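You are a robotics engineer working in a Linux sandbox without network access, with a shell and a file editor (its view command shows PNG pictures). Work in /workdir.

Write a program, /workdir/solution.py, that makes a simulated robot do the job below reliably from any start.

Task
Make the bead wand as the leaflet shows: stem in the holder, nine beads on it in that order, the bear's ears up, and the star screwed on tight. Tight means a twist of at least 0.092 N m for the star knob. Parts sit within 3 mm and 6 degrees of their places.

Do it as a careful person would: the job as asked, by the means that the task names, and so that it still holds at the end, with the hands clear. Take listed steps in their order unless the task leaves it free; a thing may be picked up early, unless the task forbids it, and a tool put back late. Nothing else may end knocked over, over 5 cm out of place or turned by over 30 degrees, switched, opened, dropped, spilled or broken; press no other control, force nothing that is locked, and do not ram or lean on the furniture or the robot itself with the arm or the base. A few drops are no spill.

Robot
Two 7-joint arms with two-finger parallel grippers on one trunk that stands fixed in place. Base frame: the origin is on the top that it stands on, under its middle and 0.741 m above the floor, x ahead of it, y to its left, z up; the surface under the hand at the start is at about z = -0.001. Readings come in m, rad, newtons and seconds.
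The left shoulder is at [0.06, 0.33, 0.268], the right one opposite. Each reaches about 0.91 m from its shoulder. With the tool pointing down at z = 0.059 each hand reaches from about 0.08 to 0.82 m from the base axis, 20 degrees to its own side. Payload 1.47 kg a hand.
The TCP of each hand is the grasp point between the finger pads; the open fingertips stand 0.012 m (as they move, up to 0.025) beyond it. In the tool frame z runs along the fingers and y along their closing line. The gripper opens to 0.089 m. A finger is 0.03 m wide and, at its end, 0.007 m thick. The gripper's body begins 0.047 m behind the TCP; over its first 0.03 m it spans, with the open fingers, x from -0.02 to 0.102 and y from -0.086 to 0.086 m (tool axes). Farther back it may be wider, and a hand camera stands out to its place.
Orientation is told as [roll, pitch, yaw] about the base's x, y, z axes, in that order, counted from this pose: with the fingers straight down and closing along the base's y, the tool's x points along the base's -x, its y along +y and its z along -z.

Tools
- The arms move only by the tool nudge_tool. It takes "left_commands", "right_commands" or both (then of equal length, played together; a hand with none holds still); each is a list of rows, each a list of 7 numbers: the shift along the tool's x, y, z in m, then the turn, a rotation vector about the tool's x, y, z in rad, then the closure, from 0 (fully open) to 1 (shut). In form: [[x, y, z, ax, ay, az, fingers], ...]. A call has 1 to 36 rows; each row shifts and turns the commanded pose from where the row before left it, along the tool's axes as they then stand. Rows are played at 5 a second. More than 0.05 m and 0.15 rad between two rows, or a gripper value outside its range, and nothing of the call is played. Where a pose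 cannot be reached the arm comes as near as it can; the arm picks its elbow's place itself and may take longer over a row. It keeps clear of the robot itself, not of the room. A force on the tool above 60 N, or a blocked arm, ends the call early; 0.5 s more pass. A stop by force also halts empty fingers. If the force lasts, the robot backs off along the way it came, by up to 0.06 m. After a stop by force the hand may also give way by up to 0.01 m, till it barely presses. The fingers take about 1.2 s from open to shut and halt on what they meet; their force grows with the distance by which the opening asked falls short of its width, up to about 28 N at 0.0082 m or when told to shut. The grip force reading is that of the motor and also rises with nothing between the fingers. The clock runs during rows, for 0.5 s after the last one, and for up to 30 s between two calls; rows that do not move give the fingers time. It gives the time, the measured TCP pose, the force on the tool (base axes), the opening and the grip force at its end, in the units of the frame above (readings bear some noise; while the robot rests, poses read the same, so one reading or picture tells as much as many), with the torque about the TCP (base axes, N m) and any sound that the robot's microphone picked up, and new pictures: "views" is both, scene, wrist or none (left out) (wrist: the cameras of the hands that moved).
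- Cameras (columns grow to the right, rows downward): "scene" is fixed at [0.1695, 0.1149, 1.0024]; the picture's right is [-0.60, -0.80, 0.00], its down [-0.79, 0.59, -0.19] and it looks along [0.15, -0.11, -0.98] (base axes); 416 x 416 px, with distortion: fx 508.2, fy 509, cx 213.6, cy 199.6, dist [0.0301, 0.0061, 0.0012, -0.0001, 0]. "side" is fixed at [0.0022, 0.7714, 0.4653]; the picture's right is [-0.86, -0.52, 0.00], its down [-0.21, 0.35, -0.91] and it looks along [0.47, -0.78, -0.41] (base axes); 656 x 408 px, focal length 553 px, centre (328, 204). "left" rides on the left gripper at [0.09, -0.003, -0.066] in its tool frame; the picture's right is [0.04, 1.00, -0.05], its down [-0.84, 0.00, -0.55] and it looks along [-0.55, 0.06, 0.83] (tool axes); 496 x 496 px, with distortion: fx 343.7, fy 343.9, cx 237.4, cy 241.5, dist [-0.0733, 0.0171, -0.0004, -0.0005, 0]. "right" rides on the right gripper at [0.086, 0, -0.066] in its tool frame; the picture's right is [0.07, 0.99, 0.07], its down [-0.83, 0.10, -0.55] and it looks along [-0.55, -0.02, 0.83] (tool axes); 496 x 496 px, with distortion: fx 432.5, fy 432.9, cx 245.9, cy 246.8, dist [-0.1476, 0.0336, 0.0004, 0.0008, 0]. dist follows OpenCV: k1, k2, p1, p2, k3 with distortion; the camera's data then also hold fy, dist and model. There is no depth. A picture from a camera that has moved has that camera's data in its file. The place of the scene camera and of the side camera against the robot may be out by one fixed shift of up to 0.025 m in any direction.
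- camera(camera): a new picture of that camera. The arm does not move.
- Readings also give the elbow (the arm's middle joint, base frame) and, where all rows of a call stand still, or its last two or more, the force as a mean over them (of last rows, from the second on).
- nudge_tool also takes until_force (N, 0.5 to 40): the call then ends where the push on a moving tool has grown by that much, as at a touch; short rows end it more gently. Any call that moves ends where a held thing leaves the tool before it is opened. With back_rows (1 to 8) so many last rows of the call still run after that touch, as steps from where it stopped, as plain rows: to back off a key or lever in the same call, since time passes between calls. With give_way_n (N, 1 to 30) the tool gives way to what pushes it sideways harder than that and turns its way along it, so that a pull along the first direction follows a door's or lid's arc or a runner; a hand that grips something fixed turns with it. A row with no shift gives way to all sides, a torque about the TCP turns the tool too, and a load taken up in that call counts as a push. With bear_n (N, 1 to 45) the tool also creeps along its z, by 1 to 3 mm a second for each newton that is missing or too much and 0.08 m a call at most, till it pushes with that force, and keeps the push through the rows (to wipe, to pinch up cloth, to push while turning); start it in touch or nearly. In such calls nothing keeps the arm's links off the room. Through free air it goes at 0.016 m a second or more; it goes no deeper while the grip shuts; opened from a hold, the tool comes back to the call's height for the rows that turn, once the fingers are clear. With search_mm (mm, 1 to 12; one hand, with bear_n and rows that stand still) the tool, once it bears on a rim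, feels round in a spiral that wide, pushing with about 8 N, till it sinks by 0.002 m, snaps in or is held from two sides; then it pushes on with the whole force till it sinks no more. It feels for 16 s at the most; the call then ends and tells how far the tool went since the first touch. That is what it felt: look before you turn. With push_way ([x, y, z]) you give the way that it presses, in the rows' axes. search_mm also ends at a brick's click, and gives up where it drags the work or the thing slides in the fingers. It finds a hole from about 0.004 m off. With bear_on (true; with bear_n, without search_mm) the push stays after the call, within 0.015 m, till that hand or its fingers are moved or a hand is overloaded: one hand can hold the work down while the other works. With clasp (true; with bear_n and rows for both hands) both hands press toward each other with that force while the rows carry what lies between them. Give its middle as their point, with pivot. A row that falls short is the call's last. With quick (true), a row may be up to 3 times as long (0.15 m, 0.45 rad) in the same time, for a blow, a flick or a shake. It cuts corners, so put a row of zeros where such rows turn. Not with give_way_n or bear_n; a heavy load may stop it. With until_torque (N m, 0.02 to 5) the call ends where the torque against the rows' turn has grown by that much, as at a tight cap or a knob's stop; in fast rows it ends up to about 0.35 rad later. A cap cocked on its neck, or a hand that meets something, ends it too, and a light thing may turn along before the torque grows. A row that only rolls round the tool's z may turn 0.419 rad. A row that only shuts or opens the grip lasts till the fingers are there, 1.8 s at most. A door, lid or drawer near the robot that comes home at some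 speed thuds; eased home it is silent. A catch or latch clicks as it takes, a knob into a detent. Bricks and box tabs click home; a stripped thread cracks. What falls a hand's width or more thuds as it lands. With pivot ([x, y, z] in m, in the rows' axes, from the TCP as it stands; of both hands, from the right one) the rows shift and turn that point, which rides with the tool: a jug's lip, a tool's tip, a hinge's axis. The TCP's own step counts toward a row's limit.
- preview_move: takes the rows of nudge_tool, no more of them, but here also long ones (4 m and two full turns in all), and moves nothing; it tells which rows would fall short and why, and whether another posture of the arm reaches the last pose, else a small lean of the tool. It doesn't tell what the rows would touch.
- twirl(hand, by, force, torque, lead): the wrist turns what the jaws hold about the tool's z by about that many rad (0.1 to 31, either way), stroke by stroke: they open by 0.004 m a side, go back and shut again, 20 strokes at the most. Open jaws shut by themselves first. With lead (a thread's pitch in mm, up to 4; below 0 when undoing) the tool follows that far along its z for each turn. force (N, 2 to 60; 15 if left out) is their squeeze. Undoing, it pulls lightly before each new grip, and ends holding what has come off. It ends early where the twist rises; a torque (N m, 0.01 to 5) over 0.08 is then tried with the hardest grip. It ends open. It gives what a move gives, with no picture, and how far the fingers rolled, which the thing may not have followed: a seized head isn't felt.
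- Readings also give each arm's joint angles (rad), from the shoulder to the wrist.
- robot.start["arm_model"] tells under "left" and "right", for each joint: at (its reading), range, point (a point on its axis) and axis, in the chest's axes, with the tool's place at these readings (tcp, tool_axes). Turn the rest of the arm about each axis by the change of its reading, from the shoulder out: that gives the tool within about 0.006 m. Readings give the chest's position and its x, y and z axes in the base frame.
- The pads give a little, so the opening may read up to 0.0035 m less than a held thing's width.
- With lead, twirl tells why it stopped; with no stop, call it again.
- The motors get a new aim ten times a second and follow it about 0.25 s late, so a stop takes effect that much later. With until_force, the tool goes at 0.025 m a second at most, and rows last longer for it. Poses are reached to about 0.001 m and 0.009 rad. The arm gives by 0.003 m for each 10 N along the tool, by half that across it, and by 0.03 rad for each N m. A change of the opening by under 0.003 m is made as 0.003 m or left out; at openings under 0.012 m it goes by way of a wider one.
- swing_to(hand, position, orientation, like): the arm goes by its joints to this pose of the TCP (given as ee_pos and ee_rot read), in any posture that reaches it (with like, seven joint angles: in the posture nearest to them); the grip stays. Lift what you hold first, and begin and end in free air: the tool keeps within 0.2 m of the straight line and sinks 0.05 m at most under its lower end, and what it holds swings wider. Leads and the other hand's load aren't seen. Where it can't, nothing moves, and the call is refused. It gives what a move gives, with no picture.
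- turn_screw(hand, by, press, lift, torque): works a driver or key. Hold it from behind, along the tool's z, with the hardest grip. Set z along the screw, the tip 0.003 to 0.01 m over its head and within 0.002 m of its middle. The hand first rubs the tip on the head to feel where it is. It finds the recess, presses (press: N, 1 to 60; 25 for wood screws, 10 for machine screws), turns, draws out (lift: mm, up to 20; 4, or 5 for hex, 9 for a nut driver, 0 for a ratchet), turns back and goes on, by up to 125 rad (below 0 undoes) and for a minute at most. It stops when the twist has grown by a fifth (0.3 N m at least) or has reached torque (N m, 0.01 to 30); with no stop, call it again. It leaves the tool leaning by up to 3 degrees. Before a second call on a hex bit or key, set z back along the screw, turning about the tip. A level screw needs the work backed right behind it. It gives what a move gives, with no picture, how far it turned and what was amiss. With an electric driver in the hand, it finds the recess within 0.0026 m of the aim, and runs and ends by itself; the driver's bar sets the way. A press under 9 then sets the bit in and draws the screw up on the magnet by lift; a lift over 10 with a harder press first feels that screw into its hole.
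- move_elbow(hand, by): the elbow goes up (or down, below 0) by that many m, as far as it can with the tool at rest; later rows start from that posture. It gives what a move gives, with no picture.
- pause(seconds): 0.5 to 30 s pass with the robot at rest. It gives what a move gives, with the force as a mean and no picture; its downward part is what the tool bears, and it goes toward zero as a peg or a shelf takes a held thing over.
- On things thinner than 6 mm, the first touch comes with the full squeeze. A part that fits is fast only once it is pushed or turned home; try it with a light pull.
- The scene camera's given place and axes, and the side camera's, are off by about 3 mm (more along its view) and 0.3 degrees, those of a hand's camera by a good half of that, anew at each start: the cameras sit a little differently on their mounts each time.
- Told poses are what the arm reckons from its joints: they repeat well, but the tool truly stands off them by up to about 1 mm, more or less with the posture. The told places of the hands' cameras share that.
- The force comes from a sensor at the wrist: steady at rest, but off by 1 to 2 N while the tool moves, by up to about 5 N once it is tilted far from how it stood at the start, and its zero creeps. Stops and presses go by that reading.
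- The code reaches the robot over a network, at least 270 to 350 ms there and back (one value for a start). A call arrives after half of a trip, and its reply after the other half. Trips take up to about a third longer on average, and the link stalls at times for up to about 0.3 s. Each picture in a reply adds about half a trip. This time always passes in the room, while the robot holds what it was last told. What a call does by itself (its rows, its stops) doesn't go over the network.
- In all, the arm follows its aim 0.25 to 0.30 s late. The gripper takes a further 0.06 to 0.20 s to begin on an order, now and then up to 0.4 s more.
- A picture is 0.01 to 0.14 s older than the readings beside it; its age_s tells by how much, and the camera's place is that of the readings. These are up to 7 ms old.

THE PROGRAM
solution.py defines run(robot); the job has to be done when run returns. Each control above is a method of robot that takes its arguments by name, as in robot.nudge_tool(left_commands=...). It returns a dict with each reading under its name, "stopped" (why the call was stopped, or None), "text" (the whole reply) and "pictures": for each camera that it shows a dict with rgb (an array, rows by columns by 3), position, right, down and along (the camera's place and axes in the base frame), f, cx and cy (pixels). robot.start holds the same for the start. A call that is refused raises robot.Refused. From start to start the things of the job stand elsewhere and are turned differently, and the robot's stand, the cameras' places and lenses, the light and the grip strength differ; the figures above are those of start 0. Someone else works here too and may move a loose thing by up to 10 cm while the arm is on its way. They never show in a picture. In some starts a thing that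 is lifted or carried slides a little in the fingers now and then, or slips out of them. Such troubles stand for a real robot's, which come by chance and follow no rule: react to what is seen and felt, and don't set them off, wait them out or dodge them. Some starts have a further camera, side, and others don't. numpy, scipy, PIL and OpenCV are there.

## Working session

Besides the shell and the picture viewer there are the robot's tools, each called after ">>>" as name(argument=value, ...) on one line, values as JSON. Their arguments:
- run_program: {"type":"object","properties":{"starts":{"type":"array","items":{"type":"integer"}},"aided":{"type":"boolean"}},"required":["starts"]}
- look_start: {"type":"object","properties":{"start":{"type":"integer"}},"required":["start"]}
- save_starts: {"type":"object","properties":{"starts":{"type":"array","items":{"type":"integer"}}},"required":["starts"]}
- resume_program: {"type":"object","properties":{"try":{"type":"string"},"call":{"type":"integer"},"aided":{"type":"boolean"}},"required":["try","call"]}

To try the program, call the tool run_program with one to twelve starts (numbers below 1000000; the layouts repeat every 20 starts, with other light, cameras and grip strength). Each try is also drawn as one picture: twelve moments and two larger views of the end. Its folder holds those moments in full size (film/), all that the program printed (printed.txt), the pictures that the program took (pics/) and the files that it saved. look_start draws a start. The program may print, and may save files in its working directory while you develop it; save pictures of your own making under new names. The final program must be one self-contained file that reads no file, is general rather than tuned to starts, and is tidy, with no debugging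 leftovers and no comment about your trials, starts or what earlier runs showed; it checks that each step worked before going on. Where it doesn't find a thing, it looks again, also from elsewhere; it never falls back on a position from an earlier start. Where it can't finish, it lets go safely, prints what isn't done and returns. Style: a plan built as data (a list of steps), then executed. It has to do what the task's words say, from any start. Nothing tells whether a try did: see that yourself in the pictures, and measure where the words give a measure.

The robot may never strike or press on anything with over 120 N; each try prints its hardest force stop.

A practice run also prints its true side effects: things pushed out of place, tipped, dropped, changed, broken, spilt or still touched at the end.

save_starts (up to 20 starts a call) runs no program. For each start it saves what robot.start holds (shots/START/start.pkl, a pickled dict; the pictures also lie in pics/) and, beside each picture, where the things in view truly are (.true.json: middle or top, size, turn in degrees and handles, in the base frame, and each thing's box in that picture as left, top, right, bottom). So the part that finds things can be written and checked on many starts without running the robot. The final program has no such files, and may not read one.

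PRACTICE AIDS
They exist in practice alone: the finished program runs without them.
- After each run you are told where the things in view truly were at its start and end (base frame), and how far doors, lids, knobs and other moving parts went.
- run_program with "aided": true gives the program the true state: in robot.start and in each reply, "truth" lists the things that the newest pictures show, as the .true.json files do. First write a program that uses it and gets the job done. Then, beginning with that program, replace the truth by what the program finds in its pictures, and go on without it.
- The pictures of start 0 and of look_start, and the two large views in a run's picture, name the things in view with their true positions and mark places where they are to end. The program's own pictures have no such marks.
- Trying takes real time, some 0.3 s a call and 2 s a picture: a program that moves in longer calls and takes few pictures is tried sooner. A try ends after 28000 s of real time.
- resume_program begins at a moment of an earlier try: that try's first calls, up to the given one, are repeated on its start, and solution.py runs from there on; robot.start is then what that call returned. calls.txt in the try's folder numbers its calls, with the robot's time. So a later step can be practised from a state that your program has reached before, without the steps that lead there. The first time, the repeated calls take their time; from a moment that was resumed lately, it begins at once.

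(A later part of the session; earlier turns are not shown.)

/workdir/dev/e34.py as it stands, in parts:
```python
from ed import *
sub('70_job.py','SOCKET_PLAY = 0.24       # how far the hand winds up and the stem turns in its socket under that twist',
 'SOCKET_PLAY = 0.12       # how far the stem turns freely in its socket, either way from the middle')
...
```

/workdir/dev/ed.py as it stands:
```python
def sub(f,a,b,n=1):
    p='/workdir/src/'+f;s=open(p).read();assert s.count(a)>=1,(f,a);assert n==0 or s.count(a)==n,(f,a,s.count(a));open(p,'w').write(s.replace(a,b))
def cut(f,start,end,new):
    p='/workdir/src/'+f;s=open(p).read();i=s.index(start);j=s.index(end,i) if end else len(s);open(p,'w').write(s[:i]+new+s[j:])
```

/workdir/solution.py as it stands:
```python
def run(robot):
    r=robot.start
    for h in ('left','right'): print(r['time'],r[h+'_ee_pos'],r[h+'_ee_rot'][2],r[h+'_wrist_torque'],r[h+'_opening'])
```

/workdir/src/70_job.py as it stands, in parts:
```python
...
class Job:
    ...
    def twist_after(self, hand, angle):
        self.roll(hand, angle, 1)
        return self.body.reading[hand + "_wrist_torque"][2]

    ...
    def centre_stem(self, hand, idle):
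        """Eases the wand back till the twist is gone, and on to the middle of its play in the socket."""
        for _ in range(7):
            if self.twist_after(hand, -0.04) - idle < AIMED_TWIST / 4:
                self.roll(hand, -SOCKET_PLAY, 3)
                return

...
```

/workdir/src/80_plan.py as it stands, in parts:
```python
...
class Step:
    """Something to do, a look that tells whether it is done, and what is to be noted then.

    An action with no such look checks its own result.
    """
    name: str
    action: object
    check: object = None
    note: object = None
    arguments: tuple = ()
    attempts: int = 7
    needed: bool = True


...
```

```bash
cd /workdir && for d in runs/042_*; do echo -n "$d "; tail -8 $d/calls.txt | awk 'NR>1{printf "%.1f%s ", $2-p, substr($4,1,1)} {p=$2}'; echo; done
cd dev && python - <<'E'
from ed import *
sub('70_job.py',"""        for _ in range(7):
            if self.twist_after(hand, -0.04)""","""        for _ in range(13):
            if self.twist_after(hand, -0.04)""")
sub('80_plan.py',"attempts: int = 7","attempts: int = 12")
E
cd .. && cat src/*.py > solution.py && python -c "import solution" && awk 'length>120' solution.py | wc -l && cp solution.py dev/final_v5.py
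```

```text
runs/042_start156 1.1n 1.0n 1.0n 1.5n 1.7n 1.6n 5.6s 
runs/042_start160 1.1n 1.1n 1.0n 1.5n 2.0n 1.7n 5.2s 
runs/042_start161 1.1n 1.1n 1.1n 1.5n 1.9n 1.7n 6.3s 
runs/042_start162 1.1n 1.1n 1.2n 1.1n 1.7n 1.8n 4.0s 
runs/042_start163 1.0n 1.0n 1.0n 1.5n 1.6n 1.6n 6.8s 
runs/042_start164 1.1n 1.1n 1.1n 1.4n 1.8n 1.7n 5.3s 
runs/042_start165 1.0n 1.1n 1.1n 1.4n 1.7n 1.7n 5.8s 
runs/042_start166 1.2n 1.0n 1.2n 1.5n 1.7n 1.7n 4.5s 
runs/042_start167 1.1n 1.2n 1.1n 1.5n 1.7n 1.7n 5.2s 
runs/042_start168 1.0n 1.1n 1.0n 1.5n 1.8n 1.7n 5.0s 
0
```

>>> run_program(starts=[169,170,171,172,173,174,175,176,177,182])

```text
start 169: the program ran to its end; ended at 1041 s after 520 calls; force stops 0; side effects: none; picture: runs/047_start169/film.png
truly, at the start (base frame, m): wand stem middle [0.356, 0.246, 0.009], turned 5.0 degrees; white ring bead middle [0.314, -0.276, -0.004], turned -100.0 degrees; purple round bead middle [0.216, -0.178, -0.001], turned 82.0 degrees; yellow cube bead middle [0.418, 0.068, -0.001], turned -130.0 degrees; pink round bead middle [0.409, 0.389, -0.001], turned -156.0 degrees; bear head bead middle [0.166, -0.002, 0.001], turned 95.0 degrees; green round bead middle [0.322, -0.156, -0.001], turned -97.0 degrees; blue cube bead middle [0.403, 0.186, -0.001], turned -88.0 degrees; pink round bead middle [0.207, 0.036, -0.001], turned -88.0 degrees; white ring bead middle [0.169, 0.097, -0.004], turned -168.0 degrees; star knob middle [0.214, -0.026, -0.003], turned -123.0 degrees; wand leaflet middle [0.546, 0.136, 0.132], turned -90.0 degrees; orange round bead middle [0.2, -0.122, -0.001], turned -63.0 degrees; yellow lidded tub middle [0.585, -0.378, 0.02], turned -83.0 degrees; pink lidded tub middle [0.576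, 0.583, 0.02], turned -119.0 degrees
truly, at the end (base frame, m): wand stem middle [0.273, 0.073, 0.104], turned -91.0 degrees; white ring bead middle [0.273, 0.073, 0.195], turned -161.0 degrees; purple round bead middle [0.272, 0.073, 0.085], turned 98.0 degrees; yellow cube bead middle [0.273, 0.073, 0.101], turned -118.0 degrees; pink round bead middle [0.273, 0.074, 0.182], turned 122.0 degrees; bear head bead middle [0.273, 0.073, 0.134], turned 69.0 degrees; green round bead middle [0.272, 0.073, 0.151], turned -116.0 degrees; blue cube bead middle [0.273, 0.073, 0.167], turned -54.0 degrees; white ring bead middle [0.273, 0.073, 0.073], turned 156.0 degrees; star knob middle [0.273, 0.073, 0.221], turned -107.0 degrees; red cube bead middle [0.247, 0.276, -0.001], turned -31.0 degrees
start the star on its thread: the star part has shifted in the fingers
The star is tightened with 0.142 N m.
The bead wand is finished.

start 170: the program ran to its end; ended at 881 s after 440 calls; force stops 0; side effects: none; picture: runs/047_start170/film.png
truly, at the start (base frame, m): wand stem middle [0.435, 0.193, 0.017], turned 148.0 degrees; white ring bead middle [0.35, -0.092, 0.004], turned -1.0 degrees; purple round bead middle [0.366, -0.165, 0.007], turned 6.0 degrees; yellow cube bead middle [0.28, 0.228, 0.007], turned 170.0 degrees; pink round bead middle [0.273, -0.263, 0.007], turned 119.0 degrees; bear head bead middle [0.466, 0.143, 0.009], turned -46.0 degrees; green round bead middle [0.237, -0.072, 0.007], turned -93.0 degrees; blue cube bead middle [0.439, 0.011, 0.007], turned -62.0 degrees; pink round bead middle [0.337, 0.169, 0.007], turned -65.0 degrees; white ring bead middle [0.337, -0.318, 0.004], turned 139.0 degrees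; star knob middle [0.404, -0.014, 0.005], turned 24.0 degrees; wand leaflet middle [0.603, 0.013, 0.124], turned -94.0 degrees; red cube bead middle [0.344, 0.219, 0.007], turned -74.0 degrees; orange round bead middle [0.262, -0.171, 0.007], turned -62.0 degrees; yellow lidded tub middle [0.617, -0.455, 0.03], turned -56.0 degrees
truly, at the end (base frame, m): wand stem middle [0.34, 0.029, 0.12], turned -93.0 degrees; white ring bead middle [0.34, 0.03, 0.086], turned 58.0 degrees; purple round bead middle [0.339, 0.029, 0.1], turned 50.0 degrees; yellow cube bead middle [0.34, 0.029, 0.116], turned 115.0 degrees; pink round bead middle [0.34, 0.03, 0.204], turned -154.0 degrees; bear head bead middle [0.339, 0.03, 0.152], turned -85.0 degrees; green round bead middle [0.339, 0.029, 0.171], turned -53.0 degrees; blue cube bead middle [0.34, 0.03, 0.187], turned -3.0 degrees; pink round bead middle [0.339, 0.03, 0.133], turned -86.0 degrees; white ring bead middle [0.34, 0.03, 0.218], turned -133.0 degrees; star knob middle [0.34, 0.029, 0.246], turned 154.0 degrees; red cube bead middle [0.344, 0.219, 0.007], turned -74.0 degrees; orange round bead middle [0.262, -0.171, 0.007], turned -62.0 degrees
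The star is tightened with 0.150 N m.
The bead wand is finished.

start 171: the program ran to its end; ended at 900 s after 479 calls; force stops 0; side effects: none; picture: runs/047_start171/film.png
truly, at the start (base frame, m): wand stem middle [0.409, 0.267, 0.016], turned 4.0 degrees; white ring bead middle [0.114, -0.123, 0.004], turned 57.0 degrees; purple round bead middle [0.276, 0.037, 0.006], turned -105.0 degrees; yellow cube bead middle [0.366, -0.014, 0.006], turned 94.0 degrees; pink round bead middle [0.225, -0.258, 0.006], turned -133.0 degrees; bear head bead middle [0.247, 0.111, 0.009], turned -114.0 degrees; green round bead middle [0.378, 0.059, 0.006], turned 1.0 degrees; blue cube bead middle [0.385, 0.122, 0.006], turned 29.0 degrees; pink round bead middle [0.129, 0.16, 0.006], turned 173.0 degrees; white ring bead middle [0.257, -0.047, 0.004], turned 95.0 degrees; star knob middle [0.423, -0.168, 0.005], turned -53.0 degrees; orange round bead middle [0.266, -0.101, 0.006], turned -44.0 degrees; wand leaflet middle [0.592, 0.133, 0.13], turned -89.0 degrees; red cube bead middle [0.315, 0.305, 0.006], turned -26.0 degrees; yellow lidded tub middle [0.656, -0.37, 0.026], turned -115.0 degrees
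truly, at the end (base frame, m): wand stem middle [0.331, 0.092, 0.113], turned 90.0 degrees; white ring bead middle [0.331, 0.092, 0.205], turned 76.0 degrees; purple round bead middle [0.331, 0.092, 0.094], turned -107.0 degrees; yellow cube bead middle [0.332, 0.091, 0.109], turned -116.0 degrees; pink round bead middle [0.331, 0.091, 0.192], turned 180.0 degrees; bear head bead middle [0.331, 0.091, 0.143], turned -145.0 degrees; green round bead middle [0.331, 0.091, 0.161], turned -7.0 degrees; blue cube bead middle [0.331, 0.092, 0.176], turned 16.0 degrees; pink round bead middle [0.331, 0.092, 0.125], turned -172.0 degrees; white ring bead middle [0.331, 0.091, 0.081], turned 136.0 degrees; star knob middle [0.331, 0.092, 0.232], turned -41.0 degrees; red cube bead middle [0.315, 0.305, 0.006], turned -26.0 degrees
thread bead 3: stopped in row 3 (right hand): the held thing left the tool; the commanded pose is now the measured one
The star is tightened with 0.143 N m.
The bead wand is finished.

start 172: the program ran to its end; ended at 929 s after 460 calls; force stops 0; side effects: none; picture: runs/047_start172/film.png
truly, at the start (base frame, m): wand stem middle [0.367, 0.102, 0.014], turned 17.0 degrees; white ring bead middle [0.399, -0.481, 0.0], turned -127.0 degrees; purple round bead middle [0.198, -0.258, 0.003], turned -167.0 degrees; yellow cube bead middle [0.25, -0.151, 0.003], turned -138.0 degrees; pink round bead middle [0.243, -0.002, 0.003], turned -78.0 degrees; bear head bead middle [0.323, -0.184, 0.006], turned 78.0 degrees; green round bead middle [0.207, -0.14, 0.003], turned -97.0 degrees; blue cube bead middle [0.422, -0.145, 0.003], turned -131.0 degrees; pink round bead middle [0.223, 0.064, 0.003], turned 29.0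 degrees; white ring bead middle [0.372, -0.19, 0.0], turned 64.0 degrees; star knob middle [0.269, 0.26, 0.002], turned -47.0 degrees; wand leaflet middle [0.543, 0.004, 0.132], turned -73.0 degrees; orange round bead middle [0.306, -0.295, 0.003], turned -36.0 degrees; red cube bead middle [0.261, 0.112, 0.003], turned -14.0 degrees; white lidded tub middle [0.536, 0.383, 0.026], turned -74.0 degrees; pink lidded tub middle [0.504, 0.477, 0.026], turned -99.0 degrees
truly, at the end (base frame, m): wand stem middle [0.324, -0.081, 0.116], turned -75.0 degrees; white ring bead middle [0.324, -0.081, 0.214], turned -81.0 degrees; purple round bead middle [0.324, -0.082, 0.096], turned 166.0 degrees; yellow cube bead middle [0.325, -0.082, 0.113], turned -155.0 degrees; pink round bead middle [0.324, -0.082, 0.129], turned -78.0 degrees; bear head bead middle [0.324, -0.081, 0.148], turned 73.0 degrees; green round bead middle [0.323, -0.082, 0.167], turned -96.0 degrees; blue cube bead middle [0.324, -0.081, 0.184], turned -67.0 degrees; pink round bead middle [0.324, -0.081, 0.2], turned 2.0 degrees; white ring bead middle [0.324, -0.081, 0.082], turned 92.0 degrees; star knob middle [0.324, -0.081, 0.243], turned 76.0 degrees; orange round bead middle [0.306, -0.295, 0.003], turned -36.0 degrees
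The star is tightened with 0.143 N m.
The bead wand is finished.

start 173: the program ran to its end; ended at 932 s after 471 calls; force stops 0; side effects: none; picture: runs/047_start173/film.png
truly, at the start (base frame, m): wand stem middle [0.468, 0.169, 0.011], turned -12.0 degrees; white ring bead middle [0.362, -0.016, -0.002], turned 138.0 degrees; purple round bead middle [0.288, -0.012, 0.0], turned 60.0 degrees; yellow cube bead middle [0.299, 0.219, 0.0], turned 31.0 degrees; pink round bead middle [0.586, 0.29, 0.0], turned 99.0 degrees; bear head bead middle [0.149, -0.093, 0.003], turned 48.0 degrees; green round bead middle [0.298, -0.114, 0.0], turned 117.0 degrees; blue cube bead middle [0.208, 0.212, 0.0], turned 51.0 degrees; pink round bead middle [0.037, -0.172, 0.0], turned 53.0 degrees; white ring bead middle [0.491, 0.355, -0.002], turned 68.0 degrees; star knob middle [0.369, -0.287, -0.001], turned 38.0 degrees; wand leaflet middle [0.584, -0.013, 0.125], turned -98.0 degrees; yellow lidded tub middle [0.533, -0.489, 0.022], turned -52.0 degrees; red cube bead middle [0.388, 0.215, 0.0], turned -98.0 degrees; orange round bead middle [0.217, -0.156, 0.0], turned -98.0 degrees
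truly, at the end (base frame, m): wand stem middle [0.344, 0.024, 0.106], turned -105.0 degrees; white ring bead middle [0.344, 0.023, 0.075], turned 71.0 degrees; purple round bead middle [0.343, 0.023, 0.088], turned 96.0 degrees; yellow cube bead middle [0.344, 0.023, 0.103], turned 44.0 degrees; pink round bead middle [0.344, 0.023, 0.118], turned 30.0 degrees; bear head bead middle [0.344, 0.024, 0.137], turned 46.0 degrees; green round bead middle [0.344, 0.024, 0.155], turned 156.0 degrees; blue cube bead middle [0.344, 0.024, 0.17], turned -24.0 degrees; pink round bead middle [0.344, 0.023, 0.185], turned 74.0 degrees; white ring bead middle [0.344, 0.023, 0.198], turned -8.0 degrees; star knob middle [0.344, 0.024, 0.225], turned 29.0 degrees; red cube bead middle [0.388, 0.215, 0.0], turned -98.0 degrees; orange round bead middle [0.217, -0.156, 0.0], turned -98.0 degrees
The star is tightened with 0.150 N m.
The bead wand is finished.

start 174: the program ran to its end; ended at 980 s after 482 calls; force stops 0; side effects: none; picture: runs/047_start174/film.png
truly, at the start (base frame, m): wand stem middle [0.323, 0.266, 0.019], turned 11.0 degrees; white ring bead middle [0.321, 0.065, 0.005], turned -45.0 degrees; purple round bead middle [0.153, 0.113, 0.008], turned -39.0 degrees; yellow cube bead middle [0.164, 0.042, 0.008], turned -91.0 degrees; pink round bead middle [0.363, 0.027, 0.008], turned 144.0 degrees; bear head bead middle [0.181, 0.205, 0.011], turned 37.0 degrees; green round bead middle [0.415, -0.091, 0.008], turned -56.0 degrees; blue cube bead middle [0.288, 0.211, 0.008], turned -163.0 degrees; pink round bead middle [0.201, -0.03, 0.008], turned -56.0 degrees; white ring bead middle [0.253, -0.243, 0.005], turned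 54.0 degrees; star knob middle [0.325, -0.241, 0.007], turned 37.0 degrees; wand leaflet middle [0.527, 0.13, 0.134], turned -80.0 degrees; red cube bead middle [0.227, 0.292, 0.008], turned -41.0 degrees; orange round bead middle [0.237, -0.124, 0.008], turned -37.0 degrees; white lidded tub middle [0.506, 0.536, 0.031], turned -77.0 degrees; yellow lidded tub middle [0.651, -0.327, 0.031], turned -99.0 degrees
truly, at the end (base frame, m): wand stem middle [0.267, 0.086, 0.123], turned 100.0 degrees; white ring bead middle [0.267, 0.086, 0.088], turned -101.0 degrees; purple round bead middle [0.268, 0.086, 0.102], turned -22.0 degrees; yellow cube bead middle [0.266, 0.086, 0.119], turned -45.0 degrees; pink round bead middle [0.267, 0.086, 0.136], turned 167.0 degrees; bear head bead middle [0.267, 0.086, 0.155], turned 87.0 degrees; green round bead middle [0.267, 0.086, 0.175], turned 14.0 degrees; blue cube bead middle [0.267, 0.087, 0.191], turned 157.0 degrees; pink round bead middle [0.267, 0.086, 0.208], turned -114.0 degrees; white ring bead middle [0.267, 0.086, 0.222], turned 9.0 degrees; star knob middle [0.267, 0.086, 0.251], turned 139.0 degrees; red cube bead middle [0.227, 0.292, 0.008], turned -41.0 degrees
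thread bead 5: the brown part is no longer where it was
thread bead 8: the pink part has slipped out of the fingers
The star is tightened with 0.143 N m.
The bead wand is finished.

start 175: the program ran to its end; ended at 802 s after 428 calls; force stops 0; side effects: none; picture: runs/047_start175/film.png
truly, at the start (base frame, m): wand stem middle [0.4, 0.153, 0.011], turned 15.0 degrees; white ring bead middle [0.473, -0.033, -0.002], turned -137.0 degrees; purple round bead middle [0.405, -0.129, 0.0], turned -149.0 degrees; yellow cube bead middle [0.517, -0.285, 0.0], turned 160.0 degrees; pink round bead middle [0.195, 0.216, 0.0], turned 68.0 degrees; bear head bead middle [0.14, 0.154, 0.003], turned 104.0 degrees; green round bead middle [0.277, 0.039, 0.0], turned 58.0 degrees; blue cube bead middle [0.325, 0.114, 0.0], turned -58.0 degrees; pink round bead middle [0.319, 0.059, 0.0], turned -2.0 degrees; white ring bead middle [0.403, -0.239, -0.002], turned 51.0 degrees; star knob middle [0.43, -0.297, -0.001], turned 172.0 degrees; wand leaflet middle [0.592, 0.068, 0.122], turned -75.0 degrees; red cube bead middle [0.312, 0.163, 0.0], turned -129.0 degrees; orange round bead middle [0.337, -0.25, 0.0], turned -40.0 degrees; white lidded tub middle [0.569, 0.444, 0.023], turned -79.0 degrees; pink lidded tub middle [0.55, 0.527, 0.023], turned -72.0 degrees
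truly, at the end (base frame, m): wand stem middle [0.356, -0.031, 0.114], turned -77.0 degrees; white ring bead middle [0.355, -0.03, 0.08], turned -90.0 degrees; purple round bead middle [0.356, -0.031, 0.094], turned -121.0 degrees; yellow cube bead middle [0.355, -0.03, 0.11], turned -134.0 degrees; pink round bead middle [0.356, -0.031, 0.199], turned 71.0 degrees; bear head bead middle [0.356, -0.031, 0.146], turned 78.0 degrees; green round bead middle [0.356, -0.031, 0.166], turned 7.0 degrees; blue cube bead middle [0.356, -0.031, 0.182], turned -114.0 degrees; pink round bead middle [0.355, -0.031, 0.127], turned -49.0 degrees; white ring bead middle [0.355, -0.031, 0.212], turned 67.0 degrees; star knob middle [0.356, -0.031, 0.241], turned -24.0 degrees; orange round bead middle [0.337, -0.25, 0.0], turned -40.0 degrees; red cube bead middle [0.312, 0.163, 0.0], turned -129.0 degrees
The star is tightened with 0.147 N m.
The bead wand is finished.

start 176: the program ran to its end; ended at 874 s after 458 calls; force stops 0; side effects: none; picture: runs/047_start176/film.png
truly, at the start (base frame, m): wand stem middle [0.415, 0.049, 0.016], turned -5.0 degrees; white ring bead middle [0.388, -0.179, 0.004], turned 73.0 degrees; purple round bead middle [0.163, -0.18, 0.006], turned -81.0 degrees; yellow cube bead middle [0.251, 0.247, 0.006], turned -32.0 degrees; pink round bead middle [0.277, 0.191, 0.006], turned 52.0 degrees; bear head bead middle [0.231, -0.185, 0.009], turned -44.0 degrees; green round bead middle [0.186, -0.251, 0.006], turned -34.0 degrees; blue cube bead middle [0.398, 0.204, 0.006], turned 140.0 degrees; pink round bead middle [0.29, -0.197, 0.006], turned 32.0 degrees; white ring bead middle [0.274, -0.01, 0.004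], turned 2.0 degrees; star knob middle [0.36, -0.221, 0.005], turned -170.0 degrees; wand leaflet middle [0.573, -0.113, 0.125], turned -99.0 degrees; orange round bead middle [0.212, -0.313, 0.006], turned -89.0 degrees; red cube bead middle [0.32, 0.101, 0.006], turned -90.0 degrees; white lidded tub middle [0.672, 0.254, 0.029], turned -78.0 degrees; yellow lidded tub middle [0.556, -0.599, 0.029], turned -70.0 degrees
truly, at the end (base frame, m): wand stem middle [0.31, -0.11, 0.113], turned -97.0 degrees; white ring bead middle [0.31, -0.111, 0.081], turned 106.0 degrees; purple round bead middle [0.31, -0.11, 0.094], turned -89.0 degrees; yellow cube bead middle [0.31, -0.11, 0.11], turned -23.0 degrees; pink round bead middle [0.31, -0.11, 0.193], turned 95.0 degrees; bear head bead middle [0.31, -0.11, 0.144], turned -65.0 degrees; green round bead middle [0.311, -0.11, 0.162], turned -61.0 degrees; blue cube bead middle [0.31, -0.11, 0.178], turned 133.0 degrees; pink round bead middle [0.31, -0.11, 0.126], turned 59.0 degrees; white ring bead middle [0.31, -0.11, 0.206], turned -27.0 degrees; star knob middle [0.31, -0.11, 0.233], turned -71.0 degrees; orange round bead middle [0.212, -0.313, 0.006], turned -89.0 degrees
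The star is tightened with 0.143 N m.
The bead wand is finished.

start 177: the program ran to its end; ended at 876 s after 443 calls; force stops 0; side effects: none; picture: runs/047_start177/film.png
truly, at the start (base frame, m): wand stem middle [0.377, 0.053, 0.014], turned -10.0 degrees; white ring bead middle [0.343, 0.184, 0.0], turned -159.0 degrees; purple round bead middle [0.148, -0.132, 0.003], turned 9.0 degrees; yellow cube bead middle [0.241, 0.04, 0.003], turned 168.0 degrees; pink round bead middle [0.286, 0.225, 0.003], turned -174.0 degrees; bear head bead middle [0.254, -0.006, 0.006], turned 97.0 degrees; green round bead middle [0.268, -0.323, 0.003], turned -175.0 degrees; blue cube bead middle [0.307, 0.016, 0.003], turned -13.0 degrees; pink round bead middle [0.181, -0.079, 0.003], turned -160.0 degrees; white ring bead middle [0.322, -0.207, 0.0], turned 121.0 degrees; star knob middle [0.209, -0.441, 0.001], turned 16.0 degrees; wand leaflet middle [0.525, -0.045, 0.124], turned -102.0 degrees; yellow lidded tub middle [0.451, -0.614, 0.024], turned -112.0 degrees; red cube bead middle [0.288, 0.099, 0.003], turned -117.0 degrees; white lidded tub middle [0.659, 0.23, 0.024], turned -101.0 degrees; orange round bead middle [0.135, -0.284, 0.003], turned -130.0 degrees
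truly, at the end (base frame, m): wand stem middle [0.257, -0.093, 0.115], turned -105.0 degrees; white ring bead middle [0.257, -0.093, 0.213], turned 173.0 degrees; purple round bead middle [0.257, -0.093, 0.096], turned -16.0 degrees; yellow cube bead middle [0.257, -0.093, 0.112], turned 154.0 degrees; pink round bead middle [0.256, -0.093, 0.199], turned 94.0 degrees; bear head bead middle [0.257, -0.093, 0.147], turned 94.0 degrees; green round bead middle [0.256, -0.093, 0.167], turned 132.0 degrees; blue cube bead middle [0.257, -0.093, 0.183], turned -72.0 degrees; pink round bead middle [0.257, -0.093, 0.128], turned -167.0 degrees; white ring bead middle [0.257, -0.092, 0.082], turned 159.0 degrees; star knob middle [0.257, -0.093, 0.242], turned 12.0 degrees; orange round bead middle [0.135, -0.284, 0.003], turned -130.0 degrees
The star is tightened with 0.140 N m.
The bead wand is finished.

start 182: the program ran to its end; ended at 868 s after 449 calls; force stops 0; side effects: none; picture: runs/047_start182/film.png
truly, at the start (base frame, m): wand stem middle [0.351, 0.206, 0.011], turned 17.0 degrees; white ring bead middle [0.102, 0.243, -0.002], turned -10.0 degrees; purple round bead middle [0.381, -0.093, 0.001], turned 127.0 degrees; yellow cube bead middle [0.299, 0.134, 0.001], turned -156.0 degrees; pink round bead middle [0.402, 0.011, 0.001], turned -20.0 degrees; bear head bead middle [0.416, -0.105, 0.003], turned 44.0 degrees; green round bead middle [0.347, -0.041, 0.001], turned 121.0 degrees; blue cube bead middle [0.173, 0.198, 0.001], turned -3.0 degrees; pink round bead middle [0.246, 0.089, 0.001], turned 119.0 degrees; white ring bead middle [0.297, -0.296, -0.002], turned 103.0 degrees; star knob middle [0.533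, -0.225, -0.001], turned 105.0 degrees; orange round bead middle [0.297, -0.2, 0.001], turned -137.0 degrees; wand leaflet middle [0.567, 0.083, 0.126], turned -76.0 degrees; red cube bead middle [0.26, 0.201, 0.001], turned -77.0 degrees; yellow lidded tub middle [0.731, -0.368, 0.022], turned -89.0 degrees
truly, at the end (base frame, m): wand stem middle [0.312, 0.018, 0.104], turned 103.0 degrees; white ring bead middle [0.311, 0.018, 0.073], turned 9.0 degrees; purple round bead middle [0.311, 0.017, 0.086], turned 128.0 degrees; yellow cube bead middle [0.312, 0.018, 0.1], turned 155.0 degrees; pink round bead middle [0.311, 0.018, 0.115], turned -69.0 degrees; bear head bead middle [0.312, 0.018, 0.133], turned 62.0 degrees; green round bead middle [0.312, 0.018, 0.15], turned 126.0 degrees; blue cube bead middle [0.311, 0.018, 0.165], turned -3.0 degrees; pink round bead middle [0.312, 0.017, 0.18], turned 131.0 degrees; white ring bead middle [0.312, 0.018, 0.193], turned 10.0 degrees; star knob middle [0.312, 0.018, 0.219], turned 65.0 degrees; red cube bead middle [0.26, 0.201, 0.001], turned -77.0 degrees; orange round bead middle [0.297, -0.2, 0.001], turned -137.0 degrees
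The star is tightened with 0.148 N m.
The bead wand is finished.
```

```bash
cd /workdir && cmp solution.py dev/final_v5.py && echo same && cd dev && python vf.py '047*'
```

```text
same
```

View /workdir/out/s.png

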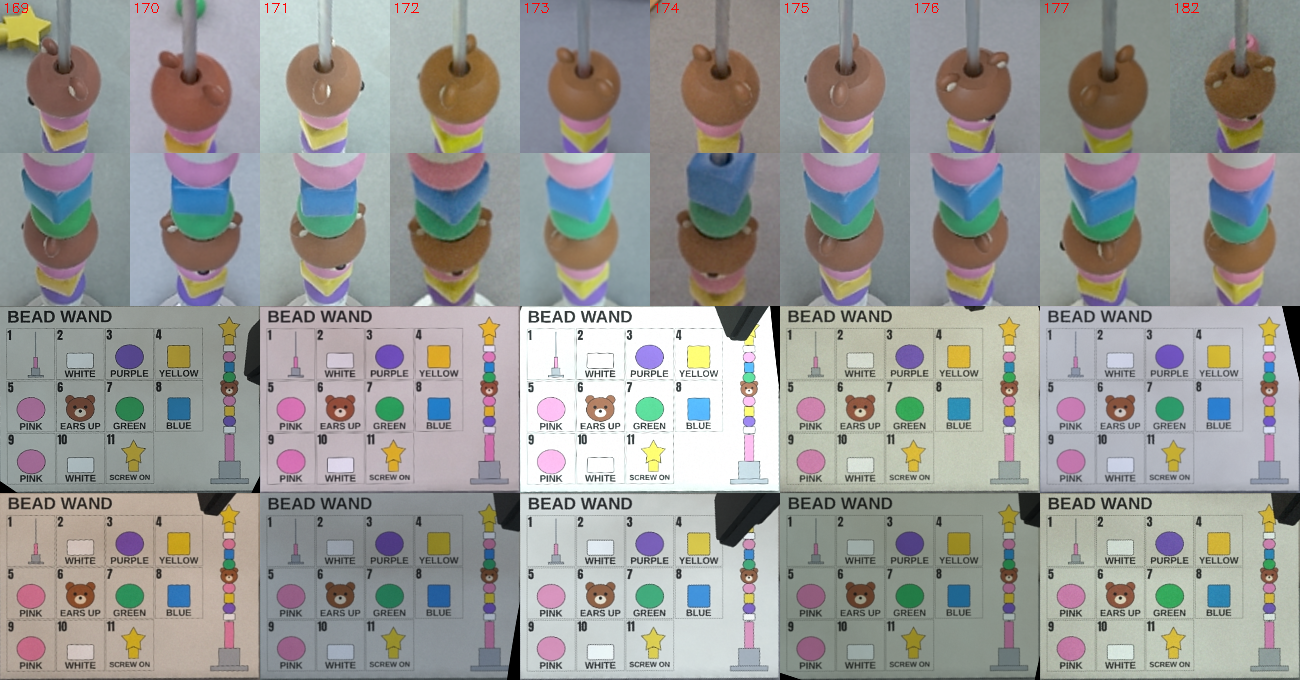

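>>> run_program(starts=[178,179,180,181,183,184,185,186,187,188])

```text
start 178: the program ran to its end; ended at 985 s after 474 calls; force stops 0; side effects: none; picture: runs/048_start178/film.png
truly, at the start (base frame, m): wand stem middle [0.371, 0.039, 0.01], turned -9.0 degrees; white ring bead middle [0.28, -0.229, -0.003], turned 161.0 degrees; purple round bead middle [0.146, -0.102, -0.001], turned 75.0 degrees; yellow cube bead middle [0.161, -0.388, -0.001], turned -34.0 degrees; pink round bead middle [0.171, -0.189, -0.001], turned -125.0 degrees; bear head bead middle [0.085, -0.159, 0.002], turned 7.0 degrees; green round bead middle [0.312, 0.03, -0.001], turned 24.0 degrees; blue cube bead middle [0.209, 0.237, -0.001], turned -51.0 degrees; pink round bead middle [0.374, 0.222, -0.001], turned 79.0 degrees; white ring bead middle [0.316, -0.147, -0.003], turned -167.0 degrees; star knob middle [0.315, -0.094, -0.002], turned -152.0 degrees; wand leaflet middle [0.512, -0.096, 0.13], turned -98.0 degrees; red cube bead middle [0.287, 0.077, -0.001], turned -75.0 degrees; white lidded tub middle [0.639, 0.233, 0.022], turned -100.0 degrees; orange round bead middle [0.142, -0.307, -0.001], turned -149.0 degrees
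truly, at the end (base frame, m): wand stem middle [0.258, -0.111, 0.115], turned -98.0 degrees; white ring bead middle [0.257, -0.112, 0.215], turned 179.0 degrees; purple round bead middle [0.258, -0.112, 0.095], turned 74.0 degrees; yellow cube bead middle [0.258, -0.112, 0.111], turned -65.0 degrees; pink round bead middle [0.258, -0.112, 0.128], turned -104.0 degrees; bear head bead middle [0.257, -0.112, 0.148], turned 9.0 degrees; green round bead middle [0.258, -0.112, 0.167], turned -25.0 degrees; blue cube bead middle [0.257, -0.111, 0.184], turned -24.0 degrees; pink round bead middle [0.258, -0.112, 0.201], turned 42.0 degrees; white ring bead middle [0.258, -0.111, 0.08], turned -144.0 degrees; star knob middle [0.258, -0.112, 0.244], turned 92.0 degrees; orange round bead middle [0.142, -0.307, -0.001], turned -149.0 degrees
The star is tightened with 0.143 N m.
The bead wand is finished.

start 179: the program ran to its end; ended at 868 s after 431 calls; force stops 0; side effects: none; picture: runs/048_start179/film.png
truly, at the start (base frame, m): wand stem middle [0.443, 0.199, 0.018], turned -1.0 degrees; white ring bead middle [0.219, -0.175, 0.005], turned -118.0 degrees; purple round bead middle [0.386, 0.0, 0.007], turned 169.0 degrees; yellow cube bead middle [0.346, -0.201, 0.007], turned 158.0 degrees; pink round bead middle [0.429, -0.129, 0.007], turned -39.0 degrees; bear head bead middle [0.228, 0.087, 0.01], turned 82.0 degrees; green round bead middle [0.302, 0.304, 0.007], turned -163.0 degrees; blue cube bead middle [0.363, 0.068, 0.007], turned 157.0 degrees; pink round bead middle [0.274, -0.084, 0.007], turned -172.0 degrees; white ring bead middle [0.307, 0.028, 0.005], turned 111.0 degrees; star knob middle [0.363, -0.072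, 0.006], turned 59.0 degrees; red cube bead middle [0.342, 0.23, 0.007], turned -52.0 degrees; orange round bead middle [0.283, -0.159, 0.007], turned -53.0 degrees; wand leaflet middle [0.619, 0.026, 0.123], turned -91.0 degrees
truly, at the end (base frame, m): wand stem middle [0.355, 0.03, 0.116], turned 90.0 degrees; white ring bead middle [0.355, 0.03, 0.21], turned -116.0 degrees; purple round bead middle [0.356, 0.03, 0.097], turned 167.0 degrees; yellow cube bead middle [0.355, 0.03, 0.112], turned 135.0 degrees; pink round bead middle [0.355, 0.03, 0.196], turned -67.0 degrees; bear head bead middle [0.355, 0.031, 0.147], turned 76.0 degrees; green round bead middle [0.355, 0.03, 0.165], turned 107.0 degrees; blue cube bead middle [0.355, 0.03, 0.181], turned 156.0 degrees; pink round bead middle [0.355, 0.03, 0.128], turned 167.0 degrees; white ring bead middle [0.356, 0.03, 0.084], turned 110.0 degrees; star knob middle [0.355, 0.03, 0.237], turned -101.0 degrees; red cube bead middle [0.342, 0.23, 0.007], turned -52.0 degrees; orange round bead middle [0.283, -0.159, 0.007], turned -53.0 degrees
The star is tightened with 0.144 N m.
The bead wand is finished.

start 180: the program ran to its end; ended at 1020 s after 537 calls; force stops 0; side effects: none; picture: runs/048_start180/film.png
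truly, at the start (base frame, m): wand stem middle [0.48, 0.205, 0.016], turned -5.0 degrees; white ring bead middle [0.322, 0.332, 0.004], turned 7.0 degrees; purple round bead middle [0.332, 0.049, 0.006], turned -154.0 degrees; yellow cube bead middle [0.195, -0.117, 0.006], turned 55.0 degrees; pink round bead middle [0.349, 0.225, 0.006], turned 83.0 degrees; bear head bead middle [0.247, -0.003, 0.009], turned -62.0 degrees; green round bead middle [0.383, 0.135, 0.006], turned 154.0 degrees; blue cube bead middle [0.353, -0.028, 0.006], turned -56.0 degrees; pink round bead middle [0.48, -0.261, 0.006], turned 77.0 degrees; white ring bead middle [0.328, 0.15, 0.004], turned -42.0 degrees; star knob middle [0.43, -0.037, 0.005], turned 38.0 degrees; red cube bead middle [0.402, 0.246, 0.006], turned -98.0 degrees; orange round bead middle [0.258, -0.142, 0.006], turned -139.0 degrees; wand leaflet middle [0.629, 0.007, 0.134], turned -99.0 degrees
truly, at the end (base frame, m): wand stem middle [0.369, 0.049, 0.11], turned 81.0 degrees; white ring bead middle [0.369, 0.049, 0.201], turned -64.0 degrees; purple round bead middle [0.369, 0.049, 0.092], turned -144.0 degrees; yellow cube bead middle [0.369, 0.049, 0.107], turned 89.0 degrees; pink round bead middle [0.369, 0.049, 0.122], turned 82.0 degrees; bear head bead middle [0.37, 0.049, 0.14], turned 135.0 degrees; green round bead middle [0.369, 0.049, 0.158], turned 135.0 degrees; blue cube bead middle [0.369, 0.049, 0.173], turned -138.0 degrees; pink round bead middle [0.369, 0.049, 0.188], turned -91.0 degrees; white ring bead middle [0.368, 0.049, 0.08], turned -65.0 degrees; star knob middle [0.369, 0.049, 0.227], turned 106.0 degrees; red cube bead middle [0.402, 0.246, 0.006], turned -98.0 degrees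; orange round bead middle [0.258, -0.142, 0.006], turned -139.0 degrees
thread bead 5: stopped (right hand): the held thing left the tool; the commanded pose is now the measured one
thread bead 8: the pink part has shifted in the fingers
start the star on its thread: the star part has shifted in the fingers
The star is tightened with 0.143 N m.
The bead wand is finished.

start 181: the program ran to its end; ended at 921 s after 484 calls; force stops 0; side effects: none; picture: runs/048_start181/film.png
truly, at the start (base frame, m): wand stem middle [0.39, -0.011, 0.007], turned 3.0 degrees; white ring bead middle [0.423, -0.224, -0.005], turned 52.0 degrees; purple round bead middle [0.116, -0.567, -0.002], turned 116.0 degrees; yellow cube bead middle [0.273, -0.233, -0.002], turned -10.0 degrees; pink round bead middle [0.265, -0.27, -0.002], turned 116.0 degrees; bear head bead middle [0.387, -0.159, 0.0], turned -53.0 degrees; green round bead middle [0.377, -0.479, -0.002], turned 47.0 degrees; blue cube bead middle [0.283, -0.041, -0.002], turned -65.0 degrees; pink round bead middle [0.288, 0.066, -0.002], turned -116.0 degrees; white ring bead middle [0.188, -0.181, -0.005], turned -174.0 degrees; star knob middle [0.26, -0.47, -0.004], turned 21.0 degrees; wand leaflet middle [0.575, -0.176, 0.129], turned -88.0 degrees; red cube bead middle [0.301, 0.004, -0.002], turned -109.0 degrees; orange round bead middle [0.249, -0.397, -0.002], turned -158.0 degrees; yellow lidded tub middle [0.637, -0.633, 0.022], turned -52.0 degrees; white lidded tub middle [0.615, 0.238, 0.022], turned -82.0 degrees
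truly, at the end (base frame, m): wand stem middle [0.311, -0.186, 0.1], turned -87.0 degrees; white ring bead middle [0.311, -0.186, 0.07], turned 7.0 degrees; purple round bead middle [0.311, -0.187, 0.082], turned -110.0 degrees; yellow cube bead middle [0.311, -0.186, 0.097], turned 21.0 degrees; pink round bead middle [0.311, -0.186, 0.112], turned 95.0 degrees; bear head bead middle [0.311, -0.186, 0.129], turned -52.0 degrees; green round bead middle [0.311, -0.186, 0.147], turned 65.0 degrees; blue cube bead middle [0.312, -0.187, 0.161], turned -23.0 degrees; pink round bead middle [0.312, -0.187, 0.176], turned -93.0 degrees; white ring bead middle [0.312, -0.187, 0.189], turned 5.0 degrees; star knob middle [0.311, -0.186, 0.215], turned 144.0 degrees; orange round bead middle [0.249, -0.397, -0.002], turned -158.0 degrees
thread bead 7: the fingers didn't close on the blue part
thread bead 9: stopped (left hand): the held thing left the tool; the commanded pose is now the measured one
The star is tightened with 0.143 N m.
The bead wand is finished.

start 183: the program ran to its end; ended at 1081 s after 527 calls; force stops 0; side effects: none; picture: runs/048_start183/film.png
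truly, at the start (base frame, m): wand stem middle [0.392, 0.171, 0.012], turned 3.0 degrees; white ring bead middle [0.259, 0.012, -0.002], turned -144.0 degrees; purple round bead middle [0.297, -0.112, 0.001], turned 134.0 degrees; yellow cube bead middle [0.29, -0.275, 0.001], turned 9.0 degrees; pink round bead middle [0.247, 0.084, 0.001], turned 6.0 degrees; bear head bead middle [0.379, 0.338, 0.004], turned -79.0 degrees; green round bead middle [0.37, 0.006, 0.001], turned -143.0 degrees; blue cube bead middle [0.209, 0.342, 0.001], turned 37.0 degrees; pink round bead middle [0.428, 0.037, 0.001], turned -151.0 degrees; white ring bead middle [0.309, -0.352, -0.002], turned -73.0 degrees; star knob middle [0.354, -0.318, -0.001], turned -95.0 degrees; wand leaflet middle [0.568, 0.026, 0.119], turned -89.0 degrees; red cube bead middle [0.296, 0.192, 0.001], turned -89.0 degrees; yellow lidded tub middle [0.642, -0.441, 0.022], turned -98.0 degrees; orange round bead middle [0.257, -0.2, 0.001], turned -104.0 degrees; white lidded tub middle [0.617, 0.421, 0.022], turned -78.0 degrees
truly, at the end (base frame, m): wand stem middle [0.314, -0.001, 0.116], turned -88.0 degrees; white ring bead middle [0.314, -0.002, 0.081], turned -150.0 degrees; purple round bead middle [0.314, -0.001, 0.095], turned 157.0 degrees; yellow cube bead middle [0.313, -0.002, 0.112], turned -68.0 degrees; pink round bead middle [0.314, -0.001, 0.129], turned 30.0 degrees; bear head bead middle [0.313, -0.001, 0.148], turned -105.0 degrees; green round bead middle [0.313, -0.001, 0.168], turned -166.0 degrees; blue cube bead middle [0.314, -0.002, 0.185], turned 44.0 degrees; pink round bead middle [0.314, -0.001, 0.201], turned 163.0 degrees; white ring bead middle [0.314, -0.001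, 0.215], turned 28.0 degrees; star knob middle [0.314, -0.001, 0.245], turned 45.0 degrees; orange round bead middle [0.257, -0.2, 0.001], turned -104.0 degrees; red cube bead middle [0.296, 0.192, 0.001], turned -89.0 degrees
thread bead 7: stopped (right hand): the held thing left the tool; the commanded pose is now the measured one
start the star on its thread: the star part has shifted in the fingers
The star is tightened with 0.141 N m.
The bead wand is finished.

start 184: the program ran to its end; ended at 893 s after 455 calls; force stops 0; side effects: none; picture: runs/048_start184/film.png
truly, at the start (base frame, m): wand stem middle [0.376, 0.181, 0.012], turned 14.0 degrees; white ring bead middle [0.213, 0.032, -0.002], turned -131.0 degrees; purple round bead middle [0.324, -0.094, 0.001], turned 95.0 degrees; yellow cube bead middle [0.27, 0.228, 0.001], turned 22.0 degrees; pink round bead middle [0.39, 0.022, 0.001], turned 66.0 degrees; bear head bead middle [0.173, -0.07, 0.004], turned -92.0 degrees; green round bead middle [0.266, -0.017, 0.001], turned -162.0 degrees; blue cube bead middle [0.409, -0.205, 0.001], turned -120.0 degrees; pink round bead middle [0.308, 0.217, 0.001], turned 24.0 degrees; white ring bead middle [0.368, -0.085, -0.002], turned -12.0 degrees; star knob middle [0.414, -0.276, 0.0], turned -75.0 degrees; red cube bead middle [0.275, 0.181, 0.001], turned -34.0 degrees; orange round bead middle [0.312, -0.216, 0.001], turned -128.0 degrees; wand leaflet middle [0.59, 0.058, 0.125], turned -78.0 degrees
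truly, at the end (base frame, m): wand stem middle [0.329, 0.0, 0.119], turned -77.0 degrees; white ring bead middle [0.329, -0.001, 0.222], turned -116.0 degrees; purple round bead middle [0.329, 0.0, 0.099], turned 89.0 degrees; yellow cube bead middle [0.328, 0.0, 0.116], turned -45.0 degrees; pink round bead middle [0.329, -0.001, 0.133], turned 37.0 degrees; bear head bead middle [0.329, -0.001, 0.153], turned -136.0 degrees; green round bead middle [0.329, -0.001, 0.173], turned -157.0 degrees; blue cube bead middle [0.328, 0.0, 0.19], turned -69.0 degrees; pink round bead middle [0.329, -0.001, 0.208], turned 41.0 degrees; white ring bead middle [0.33, -0.001, 0.084], turned 16.0 degrees; star knob middle [0.329, 0.0, 0.252], turned -165.0 degrees; orange round bead middle [0.312, -0.216, 0.001], turned -128.0 degrees; red cube bead middle [0.275, 0.181, 0.001], turned -34.0 degrees
thread bead 8: the pink part is no longer where it was
The star is tightened with 0.148 N m.
The bead wand is finished.

start 185: the program ran to its end; ended at 887 s after 457 calls; force stops 0; side effects: none; picture: runs/048_start185/film.png
truly, at the start (base frame, m): wand stem middle [0.396, 0.19, 0.01], turned 1.0 degrees; white ring bead middle [0.237, -0.076, -0.002], turned -81.0 degrees; purple round bead middle [0.246, 0.065, 0.0], turned -63.0 degrees; yellow cube bead middle [0.055, -0.132, 0.0], turned 102.0 degrees; pink round bead middle [0.432, 0.079, 0.0], turned 150.0 degrees; bear head bead middle [0.44, 0.178, 0.003], turned -77.0 degrees; green round bead middle [0.278, 0.193, 0.0], turned -89.0 degrees; blue cube bead middle [0.157, -0.012, 0.0], turned -118.0 degrees; pink round bead middle [0.398, -0.284, 0.0], turned 35.0 degrees; white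 ring bead middle [0.215, -0.356, -0.002], turned -81.0 degrees; star knob middle [0.357, -0.17, -0.001], turned -153.0 degrees; wand leaflet middle [0.55, 0.025, 0.116], turned -94.0 degrees; red cube bead middle [0.311, 0.224, 0.0], turned -135.0 degrees; orange round bead middle [0.216, -0.171, 0.0], turned -139.0 degrees; white lidded tub middle [0.643, 0.414, 0.022], turned -92.0 degrees; yellow lidded tub middle [0.589, -0.452, 0.022], turned -90.0 degrees
truly, at the end (base frame, m): wand stem middle [0.3, 0.025, 0.105], turned -95.0 degrees; white ring bead middle [0.299, 0.024, 0.074], turned -74.0 degrees; purple round bead middle [0.3, 0.024, 0.086], turned -45.0 degrees; yellow cube bead middle [0.299, 0.024, 0.101], turned 134.0 degrees; pink round bead middle [0.3, 0.024, 0.117], turned 60.0 degrees; bear head bead middle [0.3, 0.024, 0.134], turned -80.0 degrees; green round bead middle [0.3, 0.024, 0.152], turned -132.0 degrees; blue cube bead middle [0.3, 0.024, 0.167], turned -115.0 degrees; pink round bead middle [0.3, 0.024, 0.182], turned -62.0 degrees; white ring bead middle [0.3, 0.024, 0.195], turned -130.0 degrees; star knob middle [0.3, 0.025, 0.222], turned -76.0 degrees; red cube bead middle [0.311, 0.224, 0.0], turned -135.0 degrees; orange round bead middle [0.216, -0.171, 0.0], turned -139.0 degrees
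The star is tightened with 0.143 N m.
The bead wand is finished.

start 186: the program ran to its end; ended at 1350 s after 646 calls; force stops 0; side effects: wand bead on the floor; picture: runs/048_start186/film.png
truly, at the start (base frame, m): wand stem middle [0.452, 0.09, 0.009], turned -8.0 degrees; white ring bead middle [0.497, 0.199, -0.003], turned -148.0 degrees; purple round bead middle [0.304, -0.129, -0.001], turned 71.0 degrees; yellow cube bead middle [0.263, -0.017, -0.001], turned 167.0 degrees; pink round bead middle [0.428, -0.217, -0.001], turned 67.0 degrees; bear head bead middle [0.457, -0.079, 0.002], turned 52.0 degrees; green round bead middle [0.292, 0.198, -0.001], turned 15.0 degrees; blue cube bead middle [0.176, -0.308, -0.001], turned 105.0 degrees; pink round bead middle [0.282, 0.046, -0.001], turned -12.0 degrees; white ring bead middle [0.369, 0.003, -0.003], turned -92.0 degrees; star knob middle [0.377, -0.139, -0.002], turned 87.0 degrees; wand leaflet middle [0.604, -0.124, 0.126], turned -98.0 degrees; red cube bead middle [0.36, 0.143, -0.001], turned -102.0 degrees; orange round bead middle [0.229, -0.254, -0.001], turned -79.0 degrees
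truly, at the end (base frame, m): wand stem middle [0.344, -0.068, 0.104], turned -159.0 degrees; white ring bead middle [0.497, 0.199, -0.003], turned -148.0 degrees; purple round bead middle [0.344, -0.067, 0.085], turned 75.0 degrees; yellow cube bead middle [0.343, -0.068, 0.1], turned 158.0 degrees; pink round bead middle [0.344, -0.067, 0.116], turned 116.0 degrees; bear head bead middle [0.344, -0.068, 0.133], turned 76.0 degrees; green round bead middle [0.344, -0.067, 0.151], turned -55.0 degrees; blue cube bead middle [0.344, -0.068, 0.166], turned 112.0 degrees; pink round bead middle [-0.514, 0.686, -0.741], turned 169.0 degrees; white ring bead middle [0.345, -0.067, 0.073], turned -80.0 degrees; star knob middle [0.377, -0.139, -0.002], turned 87.0 degrees; orange round bead middle [0.229, -0.254, -0.001], turned -79.0 degrees
thread bead 4: stopped in row 3 (left hand): the held thing left the tool; the commanded pose is now the measured one
thread bead 8: no pink part is to be seen
thread bead 8: no pink part is to be seen
thread bead 8: no pink part is to be seen
thread bead 8: no pink part is to be seen
thread bead 8: no pink part is to be seen
thread bead 8: no pink part is to be seen
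thread bead 8: no pink part is to be seen
thread bead 8: no pink part is to be seen
thread bead 8: no pink part is to be seen
thread bead 8: no pink part is to be seen
thread bead 8: no pink part is to be seen
thread bead 8: no pink part is to be seen
Not done: thread bead 8; thread bead 9; start the star on its thread; screw the star tight; take the hands away

start 187: the program ran to its end; ended at 900 s after 441 calls; force stops 0; side effects: none; picture: runs/048_start187/film.png
truly, at the start (base frame, m): wand stem middle [0.407, 0.165, 0.017], turned 59.0 degrees; white ring bead middle [0.247, 0.226, 0.003], turned -120.0 degrees; purple round bead middle [0.463, 0.089, 0.006], turned -170.0 degrees; yellow cube bead middle [0.401, -0.073, 0.006], turned -138.0 degrees; pink round bead middle [0.465, -0.104, 0.006], turned -141.0 degrees; bear head bead middle [0.336, -0.292, 0.009], turned 160.0 degrees; green round bead middle [0.342, -0.142, 0.006], turned -178.0 degrees; blue cube bead middle [0.396, -0.009, 0.006], turned 124.0 degrees; pink round bead middle [0.276, -0.077, 0.006], turned -78.0 degrees; white ring bead middle [0.302, 0.07, 0.003], turned -152.0 degrees; star knob middle [0.339, -0.233, 0.005], turned 69.0 degrees; orange round bead middle [0.282, -0.226, 0.006], turned -47.0 degrees; red cube bead middle [0.311, 0.174, 0.006], turned -49.0 degrees; wand leaflet middle [0.602, 0.016, 0.124], turned -84.0 degrees; yellow lidded tub middle [0.706, -0.436, 0.029], turned -94.0 degrees
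truly, at the end (base frame, m): wand stem middle [0.34, -0.012, 0.12], turned -85.0 degrees; white ring bead middle [0.34, -0.012, 0.219], turned 147.0 degrees; purple round bead middle [0.34, -0.012, 0.1], turned 138.0 degrees; yellow cube bead middle [0.34, -0.012, 0.116], turned -137.0 degrees; pink round bead middle [0.34, -0.012, 0.205], turned -98.0 degrees; bear head bead middle [0.34, -0.012, 0.152], turned 160.0 degrees; green round bead middle [0.341, -0.012, 0.172], turned -167.0 degrees; blue cube bead middle [0.34, -0.011, 0.188], turned 130.0 degrees; pink round bead middle [0.34, -0.012, 0.133], turned -33.0 degrees; white ring bead middle [0.341, -0.012, 0.086], turned -157.0 degrees; star knob middle [0.34, -0.012, 0.248], turned -39.0 degrees; orange round bead middle [0.282, -0.226, 0.006], turned -47.0 degrees; red cube bead middle [0.311, 0.174, 0.006], turned -49.0 degrees
thread bead 6: the green part is no longer where it was
The star is tightened with 0.142 N m.
The bead wand is finished.

start 188: the program ran to its end; ended at 889 s after 438 calls; force stops 0; side effects: none; picture: runs/048_start188/film.png
truly, at the start (base frame, m): wand stem middle [0.296, 0.195, 0.014], turned 5.0 degrees; white ring bead middle [0.078, -0.096, 0.001], turned 72.0 degrees; purple round bead middle [0.331, -0.239, 0.003], turned 14.0 degrees; yellow cube bead middle [0.213, 0.129, 0.003], turned -112.0 degrees; pink round bead middle [0.101, -0.005, 0.003], turned 120.0 degrees; bear head bead middle [0.355, 0.307, 0.006], turned -60.0 degrees; green round bead middle [0.152, 0.063, 0.003], turned -91.0 degrees; blue cube bead middle [0.219, 0.175, 0.003], turned 85.0 degrees; pink round bead middle [0.048, 0.107, 0.003], turned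 -56.0 degrees; white ring bead middle [0.313, -0.042, 0.001], turned 0.0 degrees; star knob middle [0.24, -0.055, 0.002], turned 50.0 degrees; wand leaflet middle [0.482, -0.001, 0.127], turned -84.0 degrees; red cube bead middle [0.194, 0.23, 0.003], turned -71.0 degrees; white lidded tub middle [0.501, 0.452, 0.023], turned -67.0 degrees; orange round bead middle [0.174, -0.182, 0.003], turned -55.0 degrees
truly, at the end (base frame, m): wand stem middle [0.226, 0.019, 0.118], turned -86.0 degrees; white ring bead middle [0.226, 0.019, 0.217], turned 70.0 degrees; purple round bead middle [0.226, 0.019, 0.098], turned -63.0 degrees; yellow cube bead middle [0.226, 0.019, 0.114], turned -91.0 degrees; pink round bead middle [0.227, 0.02, 0.131], turned 104.0 degrees; bear head bead middle [0.227, 0.019, 0.15], turned -129.0 degrees; green round bead middle [0.227, 0.019, 0.17], turned -110.0 degrees; blue cube bead middle [0.226, 0.02, 0.187], turned 110.0 degrees; pink round bead middle [0.227, 0.02, 0.203], turned -82.0 degrees; white ring bead middle [0.226, 0.02, 0.084], turned -45.0 degrees; star knob middle [0.226, 0.019, 0.246], turned -160.0 degrees; red cube bead middle [0.194, 0.23, 0.003], turned -71.0 degrees; orange round bead middle [0.174, -0.182, 0.003], turned -55.0 degrees
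The star is tightened with 0.143 N m.
The bead wand is finished.
```

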